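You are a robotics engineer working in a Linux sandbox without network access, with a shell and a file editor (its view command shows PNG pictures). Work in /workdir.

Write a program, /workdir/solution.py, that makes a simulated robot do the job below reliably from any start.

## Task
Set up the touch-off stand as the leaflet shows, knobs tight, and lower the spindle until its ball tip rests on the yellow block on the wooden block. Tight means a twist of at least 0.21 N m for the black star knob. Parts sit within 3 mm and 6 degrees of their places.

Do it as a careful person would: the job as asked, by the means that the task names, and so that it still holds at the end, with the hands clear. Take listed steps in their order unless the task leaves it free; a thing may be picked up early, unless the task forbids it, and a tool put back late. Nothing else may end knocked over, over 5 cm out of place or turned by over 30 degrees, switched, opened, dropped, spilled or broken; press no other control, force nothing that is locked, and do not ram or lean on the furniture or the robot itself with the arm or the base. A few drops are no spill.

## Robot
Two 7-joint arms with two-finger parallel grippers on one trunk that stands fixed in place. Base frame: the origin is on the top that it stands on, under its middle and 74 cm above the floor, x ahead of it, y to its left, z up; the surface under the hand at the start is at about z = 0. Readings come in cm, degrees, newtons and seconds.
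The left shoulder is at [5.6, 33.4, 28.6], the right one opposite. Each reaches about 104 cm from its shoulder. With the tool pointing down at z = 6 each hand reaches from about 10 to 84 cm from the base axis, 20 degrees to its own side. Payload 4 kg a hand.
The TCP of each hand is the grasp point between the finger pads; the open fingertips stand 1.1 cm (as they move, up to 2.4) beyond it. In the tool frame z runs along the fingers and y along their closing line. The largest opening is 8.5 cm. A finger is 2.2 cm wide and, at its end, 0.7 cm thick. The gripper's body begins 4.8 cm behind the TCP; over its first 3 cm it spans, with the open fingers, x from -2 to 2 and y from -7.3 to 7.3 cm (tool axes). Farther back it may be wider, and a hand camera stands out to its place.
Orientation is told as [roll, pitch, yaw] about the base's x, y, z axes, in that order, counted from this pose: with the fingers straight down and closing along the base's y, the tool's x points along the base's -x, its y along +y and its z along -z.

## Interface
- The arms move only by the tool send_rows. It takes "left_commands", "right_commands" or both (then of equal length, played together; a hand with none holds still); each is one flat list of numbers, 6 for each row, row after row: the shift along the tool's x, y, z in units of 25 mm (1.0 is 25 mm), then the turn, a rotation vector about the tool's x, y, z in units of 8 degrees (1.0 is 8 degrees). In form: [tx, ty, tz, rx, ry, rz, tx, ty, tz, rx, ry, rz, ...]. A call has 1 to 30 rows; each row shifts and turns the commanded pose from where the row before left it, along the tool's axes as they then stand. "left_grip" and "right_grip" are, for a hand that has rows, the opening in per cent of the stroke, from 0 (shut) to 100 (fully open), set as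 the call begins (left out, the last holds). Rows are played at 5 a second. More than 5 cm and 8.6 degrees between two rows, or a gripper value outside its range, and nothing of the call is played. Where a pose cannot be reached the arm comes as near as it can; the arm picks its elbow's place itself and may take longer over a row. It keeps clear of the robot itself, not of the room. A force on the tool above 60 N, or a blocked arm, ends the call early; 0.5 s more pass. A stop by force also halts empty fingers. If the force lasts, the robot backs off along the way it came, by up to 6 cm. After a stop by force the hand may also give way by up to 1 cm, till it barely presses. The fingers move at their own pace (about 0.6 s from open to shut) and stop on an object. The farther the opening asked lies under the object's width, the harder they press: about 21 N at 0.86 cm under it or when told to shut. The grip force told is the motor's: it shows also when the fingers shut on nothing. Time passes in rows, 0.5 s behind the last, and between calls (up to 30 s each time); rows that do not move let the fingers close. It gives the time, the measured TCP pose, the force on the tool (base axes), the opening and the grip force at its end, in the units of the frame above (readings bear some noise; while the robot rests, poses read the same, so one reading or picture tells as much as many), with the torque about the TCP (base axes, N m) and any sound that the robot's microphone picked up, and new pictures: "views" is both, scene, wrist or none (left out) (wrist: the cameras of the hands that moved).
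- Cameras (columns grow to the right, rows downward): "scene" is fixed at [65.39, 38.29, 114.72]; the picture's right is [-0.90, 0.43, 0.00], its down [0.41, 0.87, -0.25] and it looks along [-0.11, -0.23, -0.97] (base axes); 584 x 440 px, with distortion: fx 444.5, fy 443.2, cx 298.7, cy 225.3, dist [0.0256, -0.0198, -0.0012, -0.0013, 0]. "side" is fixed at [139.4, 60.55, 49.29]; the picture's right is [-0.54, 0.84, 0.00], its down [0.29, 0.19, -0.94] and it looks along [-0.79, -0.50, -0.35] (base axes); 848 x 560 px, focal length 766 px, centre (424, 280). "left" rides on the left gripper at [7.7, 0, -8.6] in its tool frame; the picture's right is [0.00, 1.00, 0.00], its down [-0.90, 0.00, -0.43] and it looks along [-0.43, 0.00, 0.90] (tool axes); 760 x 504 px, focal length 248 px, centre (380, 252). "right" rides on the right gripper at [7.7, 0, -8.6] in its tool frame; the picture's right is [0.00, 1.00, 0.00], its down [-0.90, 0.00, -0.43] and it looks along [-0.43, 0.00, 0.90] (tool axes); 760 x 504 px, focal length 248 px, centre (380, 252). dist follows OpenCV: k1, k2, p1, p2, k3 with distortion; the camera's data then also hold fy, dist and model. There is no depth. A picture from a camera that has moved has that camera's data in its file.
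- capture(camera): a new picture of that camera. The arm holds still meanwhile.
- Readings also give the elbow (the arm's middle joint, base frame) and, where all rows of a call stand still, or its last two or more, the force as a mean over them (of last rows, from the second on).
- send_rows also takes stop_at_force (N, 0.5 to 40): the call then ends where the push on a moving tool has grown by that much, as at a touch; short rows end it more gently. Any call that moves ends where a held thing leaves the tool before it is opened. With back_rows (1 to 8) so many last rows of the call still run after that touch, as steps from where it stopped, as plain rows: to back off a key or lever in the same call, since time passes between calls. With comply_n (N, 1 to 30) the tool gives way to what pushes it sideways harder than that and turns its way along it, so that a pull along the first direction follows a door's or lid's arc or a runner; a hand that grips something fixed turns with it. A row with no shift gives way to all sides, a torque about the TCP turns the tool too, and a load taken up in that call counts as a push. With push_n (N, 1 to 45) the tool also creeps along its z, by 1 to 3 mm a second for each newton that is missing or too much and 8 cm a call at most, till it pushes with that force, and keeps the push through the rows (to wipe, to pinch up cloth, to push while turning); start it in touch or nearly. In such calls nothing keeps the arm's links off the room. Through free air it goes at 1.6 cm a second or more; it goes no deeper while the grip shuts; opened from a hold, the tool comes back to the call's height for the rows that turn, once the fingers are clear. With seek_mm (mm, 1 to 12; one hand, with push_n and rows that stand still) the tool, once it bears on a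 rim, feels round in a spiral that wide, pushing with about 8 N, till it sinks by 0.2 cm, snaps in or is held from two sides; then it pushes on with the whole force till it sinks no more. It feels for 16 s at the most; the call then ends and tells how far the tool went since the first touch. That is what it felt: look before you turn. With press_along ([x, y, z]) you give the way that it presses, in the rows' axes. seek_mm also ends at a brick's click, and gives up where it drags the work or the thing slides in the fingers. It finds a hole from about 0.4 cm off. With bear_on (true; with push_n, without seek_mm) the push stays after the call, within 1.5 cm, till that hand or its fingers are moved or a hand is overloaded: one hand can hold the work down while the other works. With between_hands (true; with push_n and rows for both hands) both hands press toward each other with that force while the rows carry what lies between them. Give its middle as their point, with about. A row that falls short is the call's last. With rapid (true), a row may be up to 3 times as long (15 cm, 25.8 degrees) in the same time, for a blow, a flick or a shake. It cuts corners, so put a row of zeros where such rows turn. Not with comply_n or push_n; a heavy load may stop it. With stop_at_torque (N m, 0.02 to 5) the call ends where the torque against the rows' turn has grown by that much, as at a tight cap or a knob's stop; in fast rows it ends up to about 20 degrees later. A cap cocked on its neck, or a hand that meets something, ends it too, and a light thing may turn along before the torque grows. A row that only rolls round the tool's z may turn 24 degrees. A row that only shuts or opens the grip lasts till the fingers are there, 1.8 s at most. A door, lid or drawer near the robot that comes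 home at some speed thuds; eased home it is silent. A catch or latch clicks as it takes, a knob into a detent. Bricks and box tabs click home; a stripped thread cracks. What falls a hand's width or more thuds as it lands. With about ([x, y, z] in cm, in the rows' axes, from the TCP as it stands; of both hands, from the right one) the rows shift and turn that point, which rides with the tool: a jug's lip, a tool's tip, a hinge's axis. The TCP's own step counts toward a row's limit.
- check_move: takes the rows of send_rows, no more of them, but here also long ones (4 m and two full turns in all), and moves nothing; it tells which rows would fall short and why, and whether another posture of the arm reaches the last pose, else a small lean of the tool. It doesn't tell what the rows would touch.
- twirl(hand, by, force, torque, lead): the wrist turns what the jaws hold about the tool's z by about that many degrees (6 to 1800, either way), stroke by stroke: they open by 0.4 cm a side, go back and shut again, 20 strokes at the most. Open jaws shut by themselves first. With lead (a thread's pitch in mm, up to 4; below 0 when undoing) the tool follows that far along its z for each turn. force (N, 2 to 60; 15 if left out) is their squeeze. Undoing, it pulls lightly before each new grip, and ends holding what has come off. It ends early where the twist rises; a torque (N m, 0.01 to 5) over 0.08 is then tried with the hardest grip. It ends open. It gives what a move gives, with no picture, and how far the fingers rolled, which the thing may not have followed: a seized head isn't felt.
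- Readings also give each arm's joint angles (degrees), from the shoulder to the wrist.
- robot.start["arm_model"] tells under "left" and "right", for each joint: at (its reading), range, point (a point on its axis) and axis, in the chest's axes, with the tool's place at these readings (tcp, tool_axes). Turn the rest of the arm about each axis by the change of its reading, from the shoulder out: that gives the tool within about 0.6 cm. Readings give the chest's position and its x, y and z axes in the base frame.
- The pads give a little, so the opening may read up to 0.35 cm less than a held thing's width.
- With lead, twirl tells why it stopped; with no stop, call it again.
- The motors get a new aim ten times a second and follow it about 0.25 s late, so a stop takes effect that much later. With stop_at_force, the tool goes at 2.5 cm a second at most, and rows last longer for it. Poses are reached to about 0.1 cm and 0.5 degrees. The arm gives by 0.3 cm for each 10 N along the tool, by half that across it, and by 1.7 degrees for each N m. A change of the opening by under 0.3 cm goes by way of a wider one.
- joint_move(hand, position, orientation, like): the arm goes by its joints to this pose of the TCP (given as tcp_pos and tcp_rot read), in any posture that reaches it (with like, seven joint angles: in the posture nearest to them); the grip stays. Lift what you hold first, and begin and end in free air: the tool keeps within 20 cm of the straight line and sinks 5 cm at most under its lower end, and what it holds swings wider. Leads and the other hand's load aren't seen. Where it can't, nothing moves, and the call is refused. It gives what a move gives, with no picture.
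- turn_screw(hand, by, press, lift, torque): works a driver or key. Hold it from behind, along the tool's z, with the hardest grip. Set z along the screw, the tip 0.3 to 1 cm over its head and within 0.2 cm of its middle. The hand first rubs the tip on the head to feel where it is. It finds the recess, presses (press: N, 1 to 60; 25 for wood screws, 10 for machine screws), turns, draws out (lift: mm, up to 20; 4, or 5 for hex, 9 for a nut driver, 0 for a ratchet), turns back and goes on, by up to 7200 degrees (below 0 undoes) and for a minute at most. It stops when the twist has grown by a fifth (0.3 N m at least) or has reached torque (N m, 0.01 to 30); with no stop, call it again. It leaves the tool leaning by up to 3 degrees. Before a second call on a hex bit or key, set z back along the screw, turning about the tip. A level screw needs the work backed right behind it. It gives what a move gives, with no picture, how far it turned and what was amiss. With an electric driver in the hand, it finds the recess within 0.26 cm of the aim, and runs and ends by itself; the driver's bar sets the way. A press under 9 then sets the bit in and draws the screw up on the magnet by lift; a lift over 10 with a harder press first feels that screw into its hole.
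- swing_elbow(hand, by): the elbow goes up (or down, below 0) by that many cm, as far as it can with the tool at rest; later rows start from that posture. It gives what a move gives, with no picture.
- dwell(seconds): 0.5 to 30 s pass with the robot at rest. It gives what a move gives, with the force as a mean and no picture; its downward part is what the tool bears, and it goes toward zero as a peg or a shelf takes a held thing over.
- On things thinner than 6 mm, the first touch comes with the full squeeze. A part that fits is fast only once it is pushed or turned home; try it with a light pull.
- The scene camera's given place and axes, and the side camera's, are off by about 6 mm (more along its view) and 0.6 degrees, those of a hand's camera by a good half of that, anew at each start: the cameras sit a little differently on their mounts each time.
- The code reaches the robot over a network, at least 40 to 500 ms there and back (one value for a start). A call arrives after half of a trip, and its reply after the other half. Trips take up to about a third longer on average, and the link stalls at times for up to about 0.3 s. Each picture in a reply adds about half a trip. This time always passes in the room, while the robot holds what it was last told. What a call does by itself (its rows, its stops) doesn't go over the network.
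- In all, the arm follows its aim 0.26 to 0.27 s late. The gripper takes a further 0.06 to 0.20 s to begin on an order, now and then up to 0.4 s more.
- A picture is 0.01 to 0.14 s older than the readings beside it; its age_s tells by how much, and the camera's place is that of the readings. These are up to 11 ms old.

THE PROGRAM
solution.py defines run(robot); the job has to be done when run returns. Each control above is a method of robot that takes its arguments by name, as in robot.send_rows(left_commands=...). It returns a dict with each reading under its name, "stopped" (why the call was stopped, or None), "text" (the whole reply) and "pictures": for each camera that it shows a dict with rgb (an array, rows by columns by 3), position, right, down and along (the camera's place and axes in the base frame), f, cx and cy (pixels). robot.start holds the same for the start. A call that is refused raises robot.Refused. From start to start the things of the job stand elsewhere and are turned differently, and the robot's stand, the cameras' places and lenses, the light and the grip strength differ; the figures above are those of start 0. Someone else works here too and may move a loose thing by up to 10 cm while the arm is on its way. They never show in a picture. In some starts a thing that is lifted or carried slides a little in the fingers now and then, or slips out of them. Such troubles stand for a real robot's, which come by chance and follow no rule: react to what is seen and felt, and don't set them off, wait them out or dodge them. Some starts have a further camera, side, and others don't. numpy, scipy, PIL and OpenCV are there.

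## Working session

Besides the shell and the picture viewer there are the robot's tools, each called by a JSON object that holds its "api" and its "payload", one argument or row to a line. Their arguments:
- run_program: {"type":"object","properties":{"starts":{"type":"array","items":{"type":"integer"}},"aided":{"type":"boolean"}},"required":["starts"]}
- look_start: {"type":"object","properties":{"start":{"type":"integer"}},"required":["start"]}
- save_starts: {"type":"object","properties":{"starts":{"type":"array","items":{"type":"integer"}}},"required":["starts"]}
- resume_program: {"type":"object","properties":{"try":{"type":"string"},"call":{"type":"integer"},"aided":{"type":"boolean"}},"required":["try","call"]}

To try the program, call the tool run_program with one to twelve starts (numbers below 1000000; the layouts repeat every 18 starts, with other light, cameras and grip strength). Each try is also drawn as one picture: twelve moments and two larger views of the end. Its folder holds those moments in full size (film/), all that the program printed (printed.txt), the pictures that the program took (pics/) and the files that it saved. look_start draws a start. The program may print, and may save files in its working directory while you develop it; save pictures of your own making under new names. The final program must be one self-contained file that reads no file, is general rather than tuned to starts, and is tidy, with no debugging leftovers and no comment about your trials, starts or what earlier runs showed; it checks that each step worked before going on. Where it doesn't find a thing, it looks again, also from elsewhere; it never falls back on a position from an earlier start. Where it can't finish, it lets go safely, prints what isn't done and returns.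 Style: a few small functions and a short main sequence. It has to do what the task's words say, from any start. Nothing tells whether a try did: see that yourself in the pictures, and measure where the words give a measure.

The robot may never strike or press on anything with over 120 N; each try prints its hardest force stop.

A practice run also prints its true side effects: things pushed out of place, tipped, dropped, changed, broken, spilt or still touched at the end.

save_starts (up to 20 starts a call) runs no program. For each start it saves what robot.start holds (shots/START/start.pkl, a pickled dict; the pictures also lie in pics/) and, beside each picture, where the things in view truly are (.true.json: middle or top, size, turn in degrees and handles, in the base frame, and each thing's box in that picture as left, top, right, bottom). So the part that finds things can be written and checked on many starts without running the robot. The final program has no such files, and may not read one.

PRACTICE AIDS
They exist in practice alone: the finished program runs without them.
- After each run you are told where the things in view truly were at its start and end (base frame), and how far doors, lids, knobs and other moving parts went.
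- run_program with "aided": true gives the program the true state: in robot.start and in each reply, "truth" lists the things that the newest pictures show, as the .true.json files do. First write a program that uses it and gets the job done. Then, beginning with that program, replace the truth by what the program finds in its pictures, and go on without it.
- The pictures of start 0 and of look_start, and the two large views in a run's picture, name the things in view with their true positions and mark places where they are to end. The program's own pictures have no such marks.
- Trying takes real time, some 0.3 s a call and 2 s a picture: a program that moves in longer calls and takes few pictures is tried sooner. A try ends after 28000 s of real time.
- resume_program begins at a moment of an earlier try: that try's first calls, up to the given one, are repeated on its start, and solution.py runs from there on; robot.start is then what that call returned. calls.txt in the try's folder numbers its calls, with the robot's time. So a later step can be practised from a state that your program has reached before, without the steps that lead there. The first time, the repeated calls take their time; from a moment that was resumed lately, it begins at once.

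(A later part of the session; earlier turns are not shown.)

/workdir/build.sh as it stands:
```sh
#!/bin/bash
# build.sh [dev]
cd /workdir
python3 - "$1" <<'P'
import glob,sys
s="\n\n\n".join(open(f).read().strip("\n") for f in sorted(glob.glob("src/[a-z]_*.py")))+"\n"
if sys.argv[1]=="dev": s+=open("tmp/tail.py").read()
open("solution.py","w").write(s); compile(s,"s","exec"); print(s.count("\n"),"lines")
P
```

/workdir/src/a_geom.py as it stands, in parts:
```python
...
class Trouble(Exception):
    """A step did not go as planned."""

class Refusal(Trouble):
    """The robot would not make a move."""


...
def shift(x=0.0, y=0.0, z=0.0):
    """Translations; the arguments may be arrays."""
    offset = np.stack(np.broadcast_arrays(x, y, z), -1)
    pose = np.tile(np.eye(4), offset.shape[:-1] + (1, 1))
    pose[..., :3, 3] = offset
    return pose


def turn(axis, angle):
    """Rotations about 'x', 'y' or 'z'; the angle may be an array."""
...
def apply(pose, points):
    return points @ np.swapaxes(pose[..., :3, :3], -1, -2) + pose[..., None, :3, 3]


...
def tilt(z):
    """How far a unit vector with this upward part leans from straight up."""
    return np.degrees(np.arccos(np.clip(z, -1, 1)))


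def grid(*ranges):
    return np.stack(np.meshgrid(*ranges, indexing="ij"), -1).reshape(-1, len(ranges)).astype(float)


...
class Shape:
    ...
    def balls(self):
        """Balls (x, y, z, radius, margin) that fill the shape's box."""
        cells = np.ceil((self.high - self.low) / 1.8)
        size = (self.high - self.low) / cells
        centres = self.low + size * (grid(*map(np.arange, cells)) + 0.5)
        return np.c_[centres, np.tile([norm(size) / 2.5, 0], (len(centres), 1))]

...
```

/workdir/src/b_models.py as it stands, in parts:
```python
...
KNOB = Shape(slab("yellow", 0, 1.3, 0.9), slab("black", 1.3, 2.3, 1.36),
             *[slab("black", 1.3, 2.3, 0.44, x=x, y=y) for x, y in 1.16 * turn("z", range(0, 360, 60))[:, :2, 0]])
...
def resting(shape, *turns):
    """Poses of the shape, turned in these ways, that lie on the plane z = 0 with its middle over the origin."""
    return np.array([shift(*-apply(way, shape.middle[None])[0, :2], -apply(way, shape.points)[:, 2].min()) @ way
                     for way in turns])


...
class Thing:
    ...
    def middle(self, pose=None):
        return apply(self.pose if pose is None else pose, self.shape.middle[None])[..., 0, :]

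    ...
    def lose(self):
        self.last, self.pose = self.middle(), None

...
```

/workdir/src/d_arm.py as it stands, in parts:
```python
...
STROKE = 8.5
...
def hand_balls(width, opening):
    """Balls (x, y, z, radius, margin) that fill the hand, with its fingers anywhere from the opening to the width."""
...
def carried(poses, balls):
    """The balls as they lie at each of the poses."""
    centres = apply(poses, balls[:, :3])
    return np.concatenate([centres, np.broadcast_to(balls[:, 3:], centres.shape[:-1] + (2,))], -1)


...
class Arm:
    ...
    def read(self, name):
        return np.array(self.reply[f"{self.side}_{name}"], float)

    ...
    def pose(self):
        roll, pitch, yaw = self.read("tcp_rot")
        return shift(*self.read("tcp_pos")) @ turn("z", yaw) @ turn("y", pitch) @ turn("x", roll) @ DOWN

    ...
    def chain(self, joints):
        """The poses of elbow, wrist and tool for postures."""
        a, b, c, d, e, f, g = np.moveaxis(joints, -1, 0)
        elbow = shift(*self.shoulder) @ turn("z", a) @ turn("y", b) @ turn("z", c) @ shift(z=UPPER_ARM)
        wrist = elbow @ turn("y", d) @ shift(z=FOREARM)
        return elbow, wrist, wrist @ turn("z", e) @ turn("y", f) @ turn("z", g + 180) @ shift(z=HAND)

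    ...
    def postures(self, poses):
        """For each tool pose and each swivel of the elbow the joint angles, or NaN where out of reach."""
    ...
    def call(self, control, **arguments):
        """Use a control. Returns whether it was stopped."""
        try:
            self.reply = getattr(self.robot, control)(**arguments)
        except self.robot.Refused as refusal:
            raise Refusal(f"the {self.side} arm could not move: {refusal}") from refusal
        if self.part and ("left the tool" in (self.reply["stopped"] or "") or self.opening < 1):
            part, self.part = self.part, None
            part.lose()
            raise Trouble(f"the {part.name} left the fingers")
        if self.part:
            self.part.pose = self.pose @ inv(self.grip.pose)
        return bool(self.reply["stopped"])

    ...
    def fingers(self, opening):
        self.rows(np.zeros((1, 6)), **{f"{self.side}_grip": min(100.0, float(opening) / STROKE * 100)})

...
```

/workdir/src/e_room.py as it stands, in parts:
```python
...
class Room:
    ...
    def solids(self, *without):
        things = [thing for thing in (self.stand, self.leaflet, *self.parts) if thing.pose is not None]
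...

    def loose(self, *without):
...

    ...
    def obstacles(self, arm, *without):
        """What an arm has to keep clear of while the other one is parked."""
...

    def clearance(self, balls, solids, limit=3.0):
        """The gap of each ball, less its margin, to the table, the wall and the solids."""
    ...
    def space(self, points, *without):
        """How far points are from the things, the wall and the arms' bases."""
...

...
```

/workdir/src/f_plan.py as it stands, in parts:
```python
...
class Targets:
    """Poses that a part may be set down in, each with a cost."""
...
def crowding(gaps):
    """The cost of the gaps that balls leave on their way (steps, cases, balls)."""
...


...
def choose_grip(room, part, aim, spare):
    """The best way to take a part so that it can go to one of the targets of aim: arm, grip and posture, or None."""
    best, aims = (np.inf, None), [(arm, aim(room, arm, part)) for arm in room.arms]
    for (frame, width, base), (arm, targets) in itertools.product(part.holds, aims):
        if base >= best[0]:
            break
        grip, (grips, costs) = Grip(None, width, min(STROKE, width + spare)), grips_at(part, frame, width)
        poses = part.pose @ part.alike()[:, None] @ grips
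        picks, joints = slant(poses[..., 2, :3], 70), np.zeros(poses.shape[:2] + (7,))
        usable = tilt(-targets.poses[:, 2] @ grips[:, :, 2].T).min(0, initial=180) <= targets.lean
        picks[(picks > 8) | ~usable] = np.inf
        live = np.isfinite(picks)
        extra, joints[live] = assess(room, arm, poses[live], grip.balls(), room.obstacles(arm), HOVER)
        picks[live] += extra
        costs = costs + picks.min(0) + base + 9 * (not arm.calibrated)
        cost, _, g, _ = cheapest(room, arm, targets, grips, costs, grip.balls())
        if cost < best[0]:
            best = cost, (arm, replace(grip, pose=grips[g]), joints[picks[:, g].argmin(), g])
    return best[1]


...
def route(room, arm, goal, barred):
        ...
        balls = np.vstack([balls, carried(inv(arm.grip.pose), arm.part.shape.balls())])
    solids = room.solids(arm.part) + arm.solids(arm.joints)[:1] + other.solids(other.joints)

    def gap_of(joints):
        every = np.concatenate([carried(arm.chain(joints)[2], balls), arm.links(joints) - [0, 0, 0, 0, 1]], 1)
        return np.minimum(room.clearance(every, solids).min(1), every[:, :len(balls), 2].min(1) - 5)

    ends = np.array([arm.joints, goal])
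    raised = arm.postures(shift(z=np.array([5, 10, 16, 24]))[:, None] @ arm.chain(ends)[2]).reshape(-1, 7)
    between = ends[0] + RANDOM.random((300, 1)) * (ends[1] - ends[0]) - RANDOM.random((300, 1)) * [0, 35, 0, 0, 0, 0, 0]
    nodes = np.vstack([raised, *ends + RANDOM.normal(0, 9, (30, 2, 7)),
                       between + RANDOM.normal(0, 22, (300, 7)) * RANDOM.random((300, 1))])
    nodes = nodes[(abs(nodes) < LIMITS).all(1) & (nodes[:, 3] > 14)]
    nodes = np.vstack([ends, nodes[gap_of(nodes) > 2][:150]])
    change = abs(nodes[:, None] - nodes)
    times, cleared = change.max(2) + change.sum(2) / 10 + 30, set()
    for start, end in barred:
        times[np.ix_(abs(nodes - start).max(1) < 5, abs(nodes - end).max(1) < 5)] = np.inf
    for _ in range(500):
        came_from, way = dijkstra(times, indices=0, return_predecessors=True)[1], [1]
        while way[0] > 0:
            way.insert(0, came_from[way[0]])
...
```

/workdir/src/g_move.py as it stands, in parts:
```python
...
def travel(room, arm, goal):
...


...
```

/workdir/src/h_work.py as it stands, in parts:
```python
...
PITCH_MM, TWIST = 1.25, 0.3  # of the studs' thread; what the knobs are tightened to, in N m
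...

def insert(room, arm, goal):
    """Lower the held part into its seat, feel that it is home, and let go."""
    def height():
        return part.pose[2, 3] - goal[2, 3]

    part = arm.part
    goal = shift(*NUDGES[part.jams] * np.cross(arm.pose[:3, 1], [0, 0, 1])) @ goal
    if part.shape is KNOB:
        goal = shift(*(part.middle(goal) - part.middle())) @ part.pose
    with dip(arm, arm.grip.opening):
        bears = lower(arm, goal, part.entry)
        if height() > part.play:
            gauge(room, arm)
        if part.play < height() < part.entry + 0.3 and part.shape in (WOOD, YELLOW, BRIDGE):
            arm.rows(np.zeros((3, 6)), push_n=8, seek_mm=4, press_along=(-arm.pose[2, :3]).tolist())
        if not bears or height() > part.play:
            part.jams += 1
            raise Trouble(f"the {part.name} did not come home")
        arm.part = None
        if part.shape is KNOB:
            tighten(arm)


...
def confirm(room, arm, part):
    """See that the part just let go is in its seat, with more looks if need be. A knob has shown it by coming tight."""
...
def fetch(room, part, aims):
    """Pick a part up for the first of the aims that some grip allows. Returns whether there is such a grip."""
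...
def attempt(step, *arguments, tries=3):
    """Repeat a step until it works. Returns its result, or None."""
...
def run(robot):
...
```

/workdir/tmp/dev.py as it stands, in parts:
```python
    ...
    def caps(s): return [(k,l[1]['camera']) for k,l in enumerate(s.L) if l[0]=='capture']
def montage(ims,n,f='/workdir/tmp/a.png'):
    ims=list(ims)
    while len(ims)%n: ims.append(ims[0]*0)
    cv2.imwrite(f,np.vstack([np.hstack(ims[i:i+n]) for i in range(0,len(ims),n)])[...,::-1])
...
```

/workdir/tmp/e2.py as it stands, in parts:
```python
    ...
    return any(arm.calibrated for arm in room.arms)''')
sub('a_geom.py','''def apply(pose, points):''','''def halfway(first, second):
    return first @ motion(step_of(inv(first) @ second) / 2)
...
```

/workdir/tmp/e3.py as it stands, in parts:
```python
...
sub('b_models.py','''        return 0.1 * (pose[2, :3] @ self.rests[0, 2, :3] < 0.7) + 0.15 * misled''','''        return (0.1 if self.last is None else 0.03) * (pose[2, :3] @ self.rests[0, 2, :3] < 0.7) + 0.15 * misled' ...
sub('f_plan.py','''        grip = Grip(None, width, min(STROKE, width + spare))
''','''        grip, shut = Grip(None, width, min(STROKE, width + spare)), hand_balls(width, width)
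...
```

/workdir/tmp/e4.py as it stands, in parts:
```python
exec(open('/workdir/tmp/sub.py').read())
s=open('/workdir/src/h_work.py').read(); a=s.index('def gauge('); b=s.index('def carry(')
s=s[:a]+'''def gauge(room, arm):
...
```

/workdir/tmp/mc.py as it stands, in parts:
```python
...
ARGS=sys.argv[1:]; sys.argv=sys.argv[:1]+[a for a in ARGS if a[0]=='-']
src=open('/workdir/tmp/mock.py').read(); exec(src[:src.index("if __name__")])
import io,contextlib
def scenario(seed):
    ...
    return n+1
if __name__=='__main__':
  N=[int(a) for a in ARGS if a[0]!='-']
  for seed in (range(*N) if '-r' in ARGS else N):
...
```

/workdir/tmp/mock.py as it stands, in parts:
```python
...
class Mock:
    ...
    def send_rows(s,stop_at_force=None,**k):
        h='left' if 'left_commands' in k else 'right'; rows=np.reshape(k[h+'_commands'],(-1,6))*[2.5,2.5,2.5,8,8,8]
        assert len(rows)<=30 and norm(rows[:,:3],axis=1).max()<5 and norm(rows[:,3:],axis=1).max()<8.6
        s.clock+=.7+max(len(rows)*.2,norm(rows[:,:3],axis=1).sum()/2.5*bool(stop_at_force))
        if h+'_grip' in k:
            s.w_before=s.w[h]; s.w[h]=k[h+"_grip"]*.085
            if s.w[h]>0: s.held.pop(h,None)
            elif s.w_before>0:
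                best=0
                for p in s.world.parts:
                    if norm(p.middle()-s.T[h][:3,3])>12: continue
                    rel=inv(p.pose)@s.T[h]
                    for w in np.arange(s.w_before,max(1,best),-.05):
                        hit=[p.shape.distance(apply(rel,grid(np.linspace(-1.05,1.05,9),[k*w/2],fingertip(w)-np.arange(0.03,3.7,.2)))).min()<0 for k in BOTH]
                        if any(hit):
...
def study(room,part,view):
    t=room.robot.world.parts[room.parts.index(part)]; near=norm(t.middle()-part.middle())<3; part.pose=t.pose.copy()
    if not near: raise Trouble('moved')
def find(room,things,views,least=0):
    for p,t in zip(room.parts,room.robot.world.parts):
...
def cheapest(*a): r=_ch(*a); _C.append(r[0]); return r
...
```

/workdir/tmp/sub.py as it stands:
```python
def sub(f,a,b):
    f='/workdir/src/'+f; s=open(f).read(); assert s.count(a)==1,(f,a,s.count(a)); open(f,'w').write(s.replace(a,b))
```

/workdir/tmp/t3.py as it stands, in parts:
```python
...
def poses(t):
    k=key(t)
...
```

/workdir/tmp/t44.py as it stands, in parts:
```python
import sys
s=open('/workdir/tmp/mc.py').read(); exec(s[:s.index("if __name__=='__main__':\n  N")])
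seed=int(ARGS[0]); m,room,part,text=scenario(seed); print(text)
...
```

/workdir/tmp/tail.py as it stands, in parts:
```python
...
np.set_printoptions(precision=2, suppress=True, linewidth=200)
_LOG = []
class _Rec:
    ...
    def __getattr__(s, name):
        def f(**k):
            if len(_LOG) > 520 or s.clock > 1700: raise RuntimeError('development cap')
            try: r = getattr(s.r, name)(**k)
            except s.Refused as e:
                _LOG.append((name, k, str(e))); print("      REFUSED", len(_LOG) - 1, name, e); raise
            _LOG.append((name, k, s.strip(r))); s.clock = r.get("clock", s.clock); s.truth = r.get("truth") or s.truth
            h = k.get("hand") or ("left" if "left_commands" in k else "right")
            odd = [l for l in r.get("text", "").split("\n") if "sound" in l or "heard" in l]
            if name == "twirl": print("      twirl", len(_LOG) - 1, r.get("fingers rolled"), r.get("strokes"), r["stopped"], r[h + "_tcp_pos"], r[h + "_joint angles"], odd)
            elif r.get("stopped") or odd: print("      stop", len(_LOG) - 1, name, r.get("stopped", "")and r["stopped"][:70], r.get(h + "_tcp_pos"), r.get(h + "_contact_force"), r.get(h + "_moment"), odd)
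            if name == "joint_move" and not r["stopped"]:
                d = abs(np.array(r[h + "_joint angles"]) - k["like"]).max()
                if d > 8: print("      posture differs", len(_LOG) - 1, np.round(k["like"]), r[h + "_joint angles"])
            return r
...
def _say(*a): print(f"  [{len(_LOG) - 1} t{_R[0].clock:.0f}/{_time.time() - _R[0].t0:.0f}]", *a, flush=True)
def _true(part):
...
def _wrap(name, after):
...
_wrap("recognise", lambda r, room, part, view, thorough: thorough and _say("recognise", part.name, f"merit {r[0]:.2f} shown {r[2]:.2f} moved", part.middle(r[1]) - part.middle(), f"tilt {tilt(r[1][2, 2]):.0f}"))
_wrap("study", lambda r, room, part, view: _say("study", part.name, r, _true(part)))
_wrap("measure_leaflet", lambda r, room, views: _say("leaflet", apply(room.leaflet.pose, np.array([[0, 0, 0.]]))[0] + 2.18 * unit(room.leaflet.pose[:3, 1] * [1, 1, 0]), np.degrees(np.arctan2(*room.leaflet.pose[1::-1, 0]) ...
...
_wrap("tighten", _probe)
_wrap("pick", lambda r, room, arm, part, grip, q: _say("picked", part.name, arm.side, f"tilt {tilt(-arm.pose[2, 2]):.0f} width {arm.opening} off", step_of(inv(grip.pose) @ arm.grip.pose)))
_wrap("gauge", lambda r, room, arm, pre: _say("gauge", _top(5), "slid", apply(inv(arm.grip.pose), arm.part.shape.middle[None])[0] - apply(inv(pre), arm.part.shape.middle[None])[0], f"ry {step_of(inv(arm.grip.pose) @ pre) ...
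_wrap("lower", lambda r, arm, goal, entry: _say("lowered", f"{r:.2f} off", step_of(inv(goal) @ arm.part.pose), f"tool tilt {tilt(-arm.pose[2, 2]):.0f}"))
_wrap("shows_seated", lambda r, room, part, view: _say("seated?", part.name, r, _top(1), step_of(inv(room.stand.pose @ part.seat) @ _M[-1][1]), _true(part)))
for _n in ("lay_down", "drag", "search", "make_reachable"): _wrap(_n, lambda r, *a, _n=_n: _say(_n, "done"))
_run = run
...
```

```bash
cd /workdir && export OMP_NUM_THREADS=1 OPENBLAS_NUM_THREADS=1 && (python3 tmp/mc.py -p -v 113 | grep -v hop > tmp/mc0.txt 2>&1;  python3 tmp/t44.py 1025 -p >> tmp/mc0.txt 2>&1 ) & (cd /workdir; export OMP_NUM_THREADS=1; python3 tmp/t44.py 1026 -p > tmp/mc1.txt 2>&1; ); wait; cat tmp/mc0.txt tmp/mc1.txt
```

```text
    make_reachable
    shove
     -> [ 18.68 -21.1    2.05]
    search
    pick wooden block left tilt 38 t=31
      contact wooden block 5.350000000000007
      contact bridge 6.300000000000003
the fingers missed the wooden block
    pick wooden block left tilt 38 t=54
      contact wooden block 5.350000000000007
      contact bridge 6.300000000000003
the fingers missed the wooden block
    pick wooden block left tilt 38 t=70
      contact wooden block 5.350000000000007
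      contact bridge 6.300000000000003
the fingers missed the wooden block
FAIL 113: layout 5 wooden block rest 3 at [ 19. -13.] stand-rel [-31.3  -3.9] steps 5 cpu 28 [] shoves 0
1025: layout 13 bushing rest 1 at [9. 0.] stand-rel [  9.6 -16.9]
    make_reachable
    shove
     -> [8.54 7.56 2.37]
    search
    pick bushing right tilt 10 t=29
    lay_down
    pick bushing left tilt 43 t=65
    insert tilt 38 [ -76   23    0  106   25   81 -147]
1026: layout 11 yellow block rest 2 at [4. 7.] stand-rel [-21.3 -21.8]
    make_reachable
    shove
     -> [1.21 9.13 3.  ]
    search
    make_reachable
    shove
NO WAY right [  80.77   25.95    0.    103.52   18.31   54.4  -110.45] [143.19  61.8  -52.91  79.59  14.69  83.44 -56.78] [ 4.83  9.13 16.52] [-2.75  7.3  11.  ] 8.5 None
  z 15.54179394867292
    [0. 0. 0.] -0.04440818428993221 23 52
    [ 0.  0. 10.] 1.6753032684326172 21 52
  z 9.867664436788434
again [0, 0, 0, 0]
the right arm finds no way
    make_reachable
    shove
NO WAY right [  80.77   25.95    0.    103.52   18.31   54.4  -110.45] [130.44  67.6  -21.69  62.74 -12.62 102.27 145.26] [ 4.83  9.13 16.52] [-3.22  7.57 10.61] 8.5 None
  z 15.54179394867292
    [0. 0. 0.] 0.09363328218460087 2 52
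  z 9.51421638290721
again [0, 0, 0, 0]
the right arm finds no way
    make_reachable
    shove
NO WAY right [  83.71   32.06    0.     92.46   13.3    65.09 -132.93] [143.19  61.8  -52.91  79.59  14.69  83.44 -56.78] [ 4.35 10.94 16.52] [-2.75  7.3  11.  ] 8.5 None
  z 15.54179394867292
    [0. 0. 0.] -0.04440818428993221 23 52
    [ 0.  0. 10.] 1.6753032684326172 21 52
  z 9.867664436788434
again [0, 0, 0, 0]
the right arm finds no way
```

```bash
cd /workdir && export OMP_NUM_THREADS=1 OPENBLAS_NUM_THREADS=1 && python3 - <<'E'
exec(open('tmp/sub.py').read())
sub('f_plan.py','''        picks[live] += extra
''','''        shut = carried(poses[None, live], hand_balls(width, width))
        picks[live] += extra + crowding(room.clearance(shut, room.obstacles(arm, part))) / 4
''')
sub('f_plan.py','''    raised = arm.postures(shift(z=np.array([5, 10, 16, 24]))[:, None] @ arm.chain(ends)[2]).reshape(-1, 7)
''','''    tools, steps = arm.chain(ends)[2], shift(z=np.array([5, 10, 16, 24]))[:, None]
    withdrawn = arm.postures(np.array([steps @ tools, tools @ inv(steps)])).reshape(-1, 7)
''')
sub('f_plan.py','np.vstack([raised, *ends','np.vstack([withdrawn, *ends')
sub('f_plan.py','nodes[gap_of(nodes) > 2][:150]','nodes[gap_of(nodes) > 2][:180]')
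E
cat > tmp/t45.py <<'E'
import sys
s=open('/workdir/tmp/mc.py').read(); exec(s[:s.index("if __name__=='__main__':\n  N")])
import matplotlib; matplotlib.use('Agg'); import matplotlib.pyplot as plt
N=[int(a) for a in ARGS if a[0]!='-']; fig,ax=plt.subplots(1,len(N),figsize=(7*len(N),6),squeeze=False)
for seed,a in zip(N,ax[0]):
    m,room,part,text=scenario(seed); a.set_title(text,fontsize=8)
    for sh,P in room.solids()+[x.solids(x.joints)[0] for x in room.arms]:
        p=apply(P,sh.points); a.plot(p[:,0],p[:,1],'.',ms=1)
    c=part.middle(); a.set_xlim(c[0]-30,c[0]+30); a.set_ylim(c[1]-30,c[1]+30); a.set_aspect(1)
plt.tight_layout(); plt.savefig('tmp/a.png',dpi=80)
E
python3 tmp/t45.py 1001 1026; (python3 tmp/mc.py -p 113 22 1025 > tmp/mc0.txt 2>&1 ) & (python3 tmp/mc.py -p -c 1001 1026 > tmp/mc1.txt 2>&1; ); wait; cat tmp/mc0.txt tmp/mc1.txt
```

```text
    make_reachable
    shove
     -> [ 18.68 -21.1    2.05]
    search
    pick wooden block left tilt 38 t=31
the fingers missed the wooden block
    pick wooden block left tilt 38 t=54
the fingers missed the wooden block
    pick wooden block left tilt 38 t=70
the fingers missed the wooden block
FAIL 113: layout 5 wooden block rest 3 at [ 19. -13.] stand-rel [-31.3  -3.9] steps 5 cpu 30 [] shoves 0
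    make_reachable
    pick bushing right tilt 7 t=7
    lay_down
    pick first knob left tilt 0 t=44
    lay_down
    pick first knob left tilt 65 t=87
    insert tilt 0 [-36  -5   0 123   0  63 114]
ok   22: layout 13 first knob rest 2 at [11.  5.] stand-rel [  5.  -14.5] steps 6 cpu 76  shoves 0
    make_reachable
    shove
     -> [8.54 7.56 2.37]
    search
    pick bushing right tilt 10 t=28
    lay_down
    pick bushing left tilt 43 t=63
    insert tilt 38 [ -76   23    0  106   25   81 -147]
ok   1025: layout 13 bushing rest 1 at [9. 0.] stand-rel [  9.6 -16.9] steps 6 cpu 40  shoves 0
       grip spindle free_places 1.8 [0.53 0.62 2.44 4.61 3.34 5.65] 7s
    pick spindle left tilt 10 t=0
    lay_down
       grip second knob seat 1.8 [inf inf inf inf inf inf] 1s
       grip second knob seat 0.9 [inf inf inf inf inf inf] 0s
       grip second knob free_places 1.8 [inf 0.6 inf inf inf inf inf inf] 10s
       grip second knob free_places 0.9 [inf 0.6 inf inf inf inf inf inf] 8s
    make_reachable
       grip second knob seat 1.8 [inf inf inf inf inf inf] 0s
       grip second knob seat 0.9 [inf inf inf inf inf inf] 0s
       grip second knob free_places 1.8 [ inf 0.57  inf  inf  inf  inf  inf  inf] 10s
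       grip second knob free_places 0.9 [ inf 0.57  inf  inf  inf  inf  inf  inf] 9s
    shove
the second knob cannot be got at as it lies
       grip second knob seat 1.8 [inf inf inf inf inf inf] 0s
       grip second knob seat 0.9 [inf inf inf inf inf inf] 0s
       grip second knob free_places 1.8 [ inf 0.57  inf  inf  inf  inf  inf  inf] 12s
       grip second knob free_places 0.9 [ inf 0.57  inf  inf  inf  inf  inf  inf] 10s
    make_reachable
       grip second knob seat 1.8 [inf inf inf inf inf inf] 0s
       grip second knob seat 0.9 [inf inf inf inf inf inf] 0s
       grip second knob free_places 1.8 [ inf 0.58  inf  inf  inf  inf  inf  inf] 10s
       grip second knob free_places 0.9 [ inf 0.58  inf  inf  inf  inf  inf  inf] 12s
    shove
the second knob cannot be got at as it lies
       grip second knob seat 1.8 [inf inf inf inf inf inf] 0s
       grip second knob seat 0.9 [inf inf inf inf inf inf] 0s
       grip second knob free_places 1.8 [ inf 0.58  inf  inf  inf  inf  inf  inf] 8s
       grip second knob free_places 0.9 [ inf 0.58  inf  inf  inf  inf  inf  inf] 10s
    make_reachable
       grip second knob seat 1.8 [inf inf inf inf inf inf] 0s
       grip second knob seat 0.9 [inf inf inf inf inf inf] 0s
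       grip second knob free_places 1.8 [ inf 0.58  inf  inf  inf  inf  inf  inf] 9s
       grip second knob free_places 0.9 [ inf 0.58  inf  inf  inf  inf  inf  inf] 8s
    shove
the second knob cannot be got at as it lies
FAIL 1001: layout 16 second knob rest 3 at [ 87. -11.] stand-rel [27.3 -1.9] steps 5 cpu 147 [] shoves 0
       grip yellow block seat 1.8 [inf inf inf inf] 0s
       grip yellow block seat 0.9 [inf inf inf inf] 0s
       grip yellow block free_places 1.8 [1.5  1.99  inf  inf  inf  inf] 1s
       grip yellow block free_places 0.9 [1.5  1.99  inf  inf  inf  inf] 1s
    make_reachable
       grip yellow block seat 1.8 [inf inf inf inf] 0s
       grip yellow block seat 0.9 [inf inf inf inf] 0s
       grip yellow block free_places 1.8 [1.52 1.99  inf  inf  inf  inf] 2s
       grip yellow block free_places 0.9 [1.52 1.99  inf  inf  inf  inf] 2s
    shove
     -> [1.21 9.13 3.  ]
    search
       grip yellow block seat 1.8 [inf inf inf inf] 0s
       grip yellow block seat 0.9 [inf inf inf inf] 0s
       grip yellow block free_places 1.8 [1.57 1.99  inf  inf  inf  inf] 2s
       grip yellow block free_places 0.9 [1.57 1.99  inf  inf  inf  inf] 2s
    make_reachable
       grip yellow block seat 1.8 [inf inf inf inf] 0s
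       grip yellow block seat 0.9 [inf inf inf inf] 0s
       grip yellow block free_places 1.8 [1.56 1.94  inf  inf  inf  inf] 2s
       grip yellow block free_places 0.9 [1.56 1.94  inf  inf  inf  inf] 2s
    shove
the right arm finds no way
       grip yellow block seat 1.8 [inf inf inf inf] 0s
       grip yellow block seat 0.9 [inf inf inf inf] 0s
       grip yellow block free_places 1.8 [1.56 1.94  inf  inf  inf  inf] 1s
       grip yellow block free_places 0.9 [1.56 1.94  inf  inf  inf  inf] 2s
    make_reachable
       grip yellow block seat 1.8 [inf inf inf inf] 0s
       grip yellow block seat 0.9 [inf inf inf inf] 0s
       grip yellow block free_places 1.8 [1.56 1.94  inf  inf  inf  inf] 2s
       grip yellow block free_places 0.9 [1.56 1.94  inf  inf  inf  inf] 2s
    shove
the right arm finds no way
       grip yellow block seat 1.8 [inf inf inf inf] 0s
       grip yellow block seat 0.9 [inf inf inf inf] 0s
       grip yellow block free_places 1.8 [1.56 1.94  inf  inf  inf  inf] 2s
       grip yellow block free_places 0.9 [1.56 1.94  inf  inf  inf  inf] 1s
    make_reachable
       grip yellow block seat 1.8 [inf inf inf inf] 0s
       grip yellow block seat 0.9 [inf inf inf inf] 0s
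       grip yellow block free_places 1.8 [1.56 1.82  inf  inf  inf  inf] 2s
       grip yellow block free_places 0.9 [1.56 1.82  inf  inf  inf  inf] 1s
    shove
the right arm finds no way
FAIL 1026: layout 11 yellow block rest 2 at [4. 7.] stand-rel [-21.3 -21.8] steps 5 cpu 65 [] shoves 0Traceback (most recent call last):
  File "/workdir/tmp/t45.py", line 3, in <module>
    import matplotlib; matplotlib.use('Agg'); import matplotlib.pyplot as plt
    ^^^^^^^^^^^^^^^^^
ModuleNotFoundError: No module named 'matplotlib'
```

```bash
cd /workdir && export OMP_NUM_THREADS=1 OPENBLAS_NUM_THREADS=1 && python3 - <<'E'
exec(open('tmp/sub.py').read())
s=open('tmp/mock.py').read()
s=s.replace("part.pose=t.pose.copy()\n    if not near","part.pose=t.pose.copy()\n    for p in room.loose(): p.pose=room.robot.world.parts[room.parts.index(p)].pose.copy()\n    if not near")
open('tmp/mock.py','w').write(s)
sub('a_geom.py','''class Refusal(Trouble):''','''class Slip(Trouble):
    """A part left the fingers."""


class Refusal(Trouble):''')
sub('d_arm.py','raise Trouble(f"the {part.name} left the fingers")','raise Slip(f"the {part.name} left the fingers")')
sub('h_work.py','''            insert(room, arm, goal)
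            confirm(room, arm, part)
''','''            try:
                insert(room, arm, goal)
            except Slip:
                if part.shape is KNOB:
                    raise
            confirm(room, arm, part)
''')
s=open('tmp/tail.py').read()
a=s.index("_P = []"); b=s.index('_wrap("pick"')
s=s[:a]+s[b:]
s=s.replace('f"{r:.2f} off"','f"{r} off"').replace('_say("study", part.name, r, _true(part))','_say("study", part.name, part.middle(), _true(part))')
s=s.replace("len(_LOG) > 520 or s.clock > 1700","len(_LOG) > _CAP[0] or s.clock > _CAP[1]").replace("_LOG = []","_LOG = []; _CAP = [800, 2600]")
s=s.replace('''for _n in ("lay_down", "drag", "search", "make_reachable"): _wrap(_n, lambda r, *a, _n=_n: _say(_n, "done"))''','''for _n in ("drag", "shove", "make_reachable"): _wrap(_n, lambda r, *a, _n=_n: _say(_n, "done"))
_wrap("lay_down", lambda r, room, arm: _say("laid down"))
_wrap("search", lambda r, room, part: _say("found", part.name, part.middle(), f"tilt {tilt(part.pose[2, 2]):.0f}", _true(part)))
_wrap("install", lambda r, room, part: _say("== installed", part.name, r, f"cpu {_time.process_time():.0f}"))
#CHAOS''')
open('tmp/tail.py','w').write(s)
open('tmp/chaos.py','w').write('''
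_install, _CR = install, np.random.default_rng()
_CAP[:] = 1000, 3000
def _toss(room, part):
    if part.pose is None: return
    ways = [part.rests[-1]] * 2 + list(part.rests[1:]) if len(part.rests) > 1 else resting(part.shape, turn("x", 80), turn("x", 140), turn("y", 25))
    way, height = ways[_CR.integers(len(ways))], _CR.uniform(3, 9)
    spots = apply(room.stand.pose, np.c_[_CR.uniform(-22, 22, 200), _CR.uniform(-15, 13, 200), np.zeros(200)])
    spots = spots[room.space(spots + [0, 0, height + 3], part) > min(part.shape.radius, 7) + 0.5][:6]
    at, yaw, alike = grid(range(len(spots)), range(0, 360, 30), range(0, part.symmetry, 1 + part.symmetry // 8)).astype(int).T
    targets = Targets(part, shift(*spots[at, :2].T, height + 1.4) @ turn("z", yaw) @ way @ part.alike()[alike], at * 3.0, 125, 2)
    if not fetch(room, part, [lambda *a: targets]): return _say("CHAOS no grip", part.name)
    arm = next(arm for arm in room.arms if arm.part)
    _, index, _, posture = cheapest(room, arm, targets, arm.grip.pose[None], 0, arm.grip.balls(0.15))
    if index is None: return
    travel(room, arm, posture)
    arm.part = None; arm.fingers(STROKE); _say("CHAOS dropped", part.name, part.middle(), f"tilt {tilt(part.pose[2, 2]):.0f}"); part.lose()
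def install(room, part):
    attempt(_toss, room, part, tries=1)
    return _install(room, part)
def tighten(arm): arm.call("twirl", hand=arm.side, by=240, lead=PITCH_MM, torque=TWIST, force=20)
''')
s=open('build.sh').read()
s=s.replace('''if sys.argv[1]=="dev": s+=open("tmp/tail.py").read()''','''if sys.argv[1]: s+=open("tmp/tail.py").read().replace("#CHAOS",open("tmp/chaos.py").read() if sys.argv[1]=="chaos" else "")''')
open('build.sh','w').write(s)
E
cat > tmp/t46.py <<'E'
import sys
src=open('/workdir/tmp/mock.py').read(); exec(src[:src.index("if __name__")])
_CAP=[0,0]; _say=print
exec(open('/workdir/tmp/chaos.py').read())
for i in [int(a) for a in sys.argv[1:] if a[0]!='-']:
    m=Mock(i); run(m)
E
sed -i 's/if s.w\[h\]>0: s.held.pop(h,None)/if s.w[h]>0:\n                p=s.held.pop(h,[None])[0]\n                if p and apply(p.pose,p.shape.points)[:,2].min()>3 and norm((p.pose-s.world.stand.pose@p.seat)[:3,3])>1: p.pose=shift(z=-apply(p.pose,p.shape.points)[:,2].min())@p.pose/' tmp/mock.py
(timeout 400 python3 tmp/t46.py 4 > tmp/mc0.txt 2>&1 ) & (timeout 400 python3 tmp/mock.py 0 1 3 8 10 12 13 16 > tmp/mc1.txt 2>&1; ); wait; cat tmp/mc0.txt tmp/mc1.txt
```

```text
CHAOS no grip wooden block
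CHAOS no grip yellow block
CHAOS no grip bridge
CHAOS dropped first knob [ 78.35 -22.18  10.03] tilt 65
    search
    lay_down
CHAOS dropped second knob [41.09 -2.93 11.88] tilt 65
    search
    lay_down
CHAOS no grip bushing
CHAOS dropped spindle [41.49 -4.93 13.64] tilt 140
    search
    lay_down
The stand is set up and the spindle rests on the block.
start 0
    lay_down
The stand is set up and the spindle rests on the block.
  clock 712 hops 32 pics 27 cpu 21
start 1
    lay_down
    make_reachable
    drag
     -> [68.37  9.61  0.8 ]
The stand is set up and the spindle rests on the block.
  clock 731 hops 34 pics 28 cpu 37
start 3
    lay_down
The stand is set up and the spindle rests on the block.
  clock 712 hops 35 pics 27 cpu 27
start 8
    make_reachable
    lay_down
    lay_down
    lay_down
The stand is set up and the spindle rests on the block.
  clock 798 hops 43 pics 32 cpu 93
start 10
    make_reachable
    drag
     -> [68.7 24.1  0.8]
The stand is set up and the spindle rests on the block.
  clock 700 hops 30 pics 26 cpu 20
start 12
    lay_down
The stand is set up and the spindle rests on the block.
  clock 718 hops 34 pics 27 cpu 30
start 13
The stand is set up and the spindle rests on the block.
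  clock 684 hops 35 pics 25 cpu 18
start 16
    lay_down
    lay_down
The stand is set up and the spindle rests on the block.
  clock 755 hops 37 pics 29 cpu 32
```

```bash
cd /workdir && export OMP_NUM_THREADS=1 OPENBLAS_NUM_THREADS=1 && python3 - <<'E'
s=open('tmp/chaos.py').read()
a=s.index("    ways = ["); b=s.index("    spots = apply")
s=s[:a]+'''    ways, height = resting(part.shape, *turn("x", [180, 165, 150, 135, 120, 90]), *turn("y", [165, 150, 135, 120, 90])), _CR.uniform(2, 7)
    prefer = tilt(-ways[:, 2, 2]) / 2 if _CR.random() < 0.75 else _CR.random(len(ways)) * 30
'''+s[b:]
s=s.replace("at, yaw, alike = grid(range(len(spots)),","w, at, yaw, alike = grid(range(len(ways)), range(len(spots)),").replace("@ way @","@ ways[w] @").replace("at * 3.0, 125, 2","at * 2.0 + prefer[w], 110, 2")
open('tmp/chaos.py','w').write(s)
E
(timeout 400 python3 tmp/t46.py 4 > tmp/mc0.txt 2>&1 ) & (timeout 400 python3 tmp/t46.py 9 > tmp/mc1.txt 2>&1; ); wait; cat tmp/mc0.txt tmp/mc1.txt
```

```text
CHAOS dropped wooden block [73.62  1.98 15.1 ] tilt 150
    search
    lay_down
    lay_down
CHAOS dropped yellow block [40.9  -0.05  8.81] tilt 120
    search
    lay_down
    lay_down
CHAOS dropped bridge [39.28 -8.5  13.85] tilt 150
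    search
    make_reachable
    shove
     -> [39.28 -8.5   5.83]
    search
    make_reachable
    shove
     -> [39.28 -8.5   5.83]
    search
    make_reachable
    shove
     -> [39.28 -8.5   5.83]
    search
    make_reachable
    shove
     -> [39.28 -8.5   5.83]
    search
    make_reachable
    shove
     -> [38.2  -8.79  5.83]
    search
    make_reachable
    shove
     -> [37.12 -9.08  5.83]
    search
    make_reachable
    shove
     -> [36.04 -9.37  5.83]
    search
    make_reachable
    shove
     -> [ 33.17 -11.03   5.83]
    search
    make_reachable
    shove
     -> [ 32.09 -11.31   5.83]
    search
    make_reachable
    shove
     -> [ 31.02 -11.6    5.83]
    search
    make_reachable
    shove
     -> [ 30.21 -12.4    5.83]
    search
    make_reachable
    shove
     -> [ 30.8  -12.06   5.83]
    search
    make_reachable
    shove
     -> [ 29.73 -12.35   5.83]
    search
    make_reachable
    shove
     -> [ 29.73 -12.35   5.83]
    search
    make_reachable
    shove
     -> [ 30.31 -12.01   5.83]
    search
    make_reachable
    shove
     -> [ 29.24 -12.3    5.83]
    search
    make_reachable
    shove
     -> [ 29.83 -11.96   5.83]
    search
    make_reachable
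    shove
     -> [ 29.83 -11.96   5.83]
    search
    make_reachable
    shove
     -> [ 31.65 -11.47   5.83]
    search
    make_reachable
    shove
     -> [ 28.77 -13.13   5.83]
Not in place: bridge, first knob, second knob, bushing, spindle
```

```bash
cd /workdir && ./build.sh chaos && cp -r src tmp/bak/src_011
```

```text
1515 lines
```

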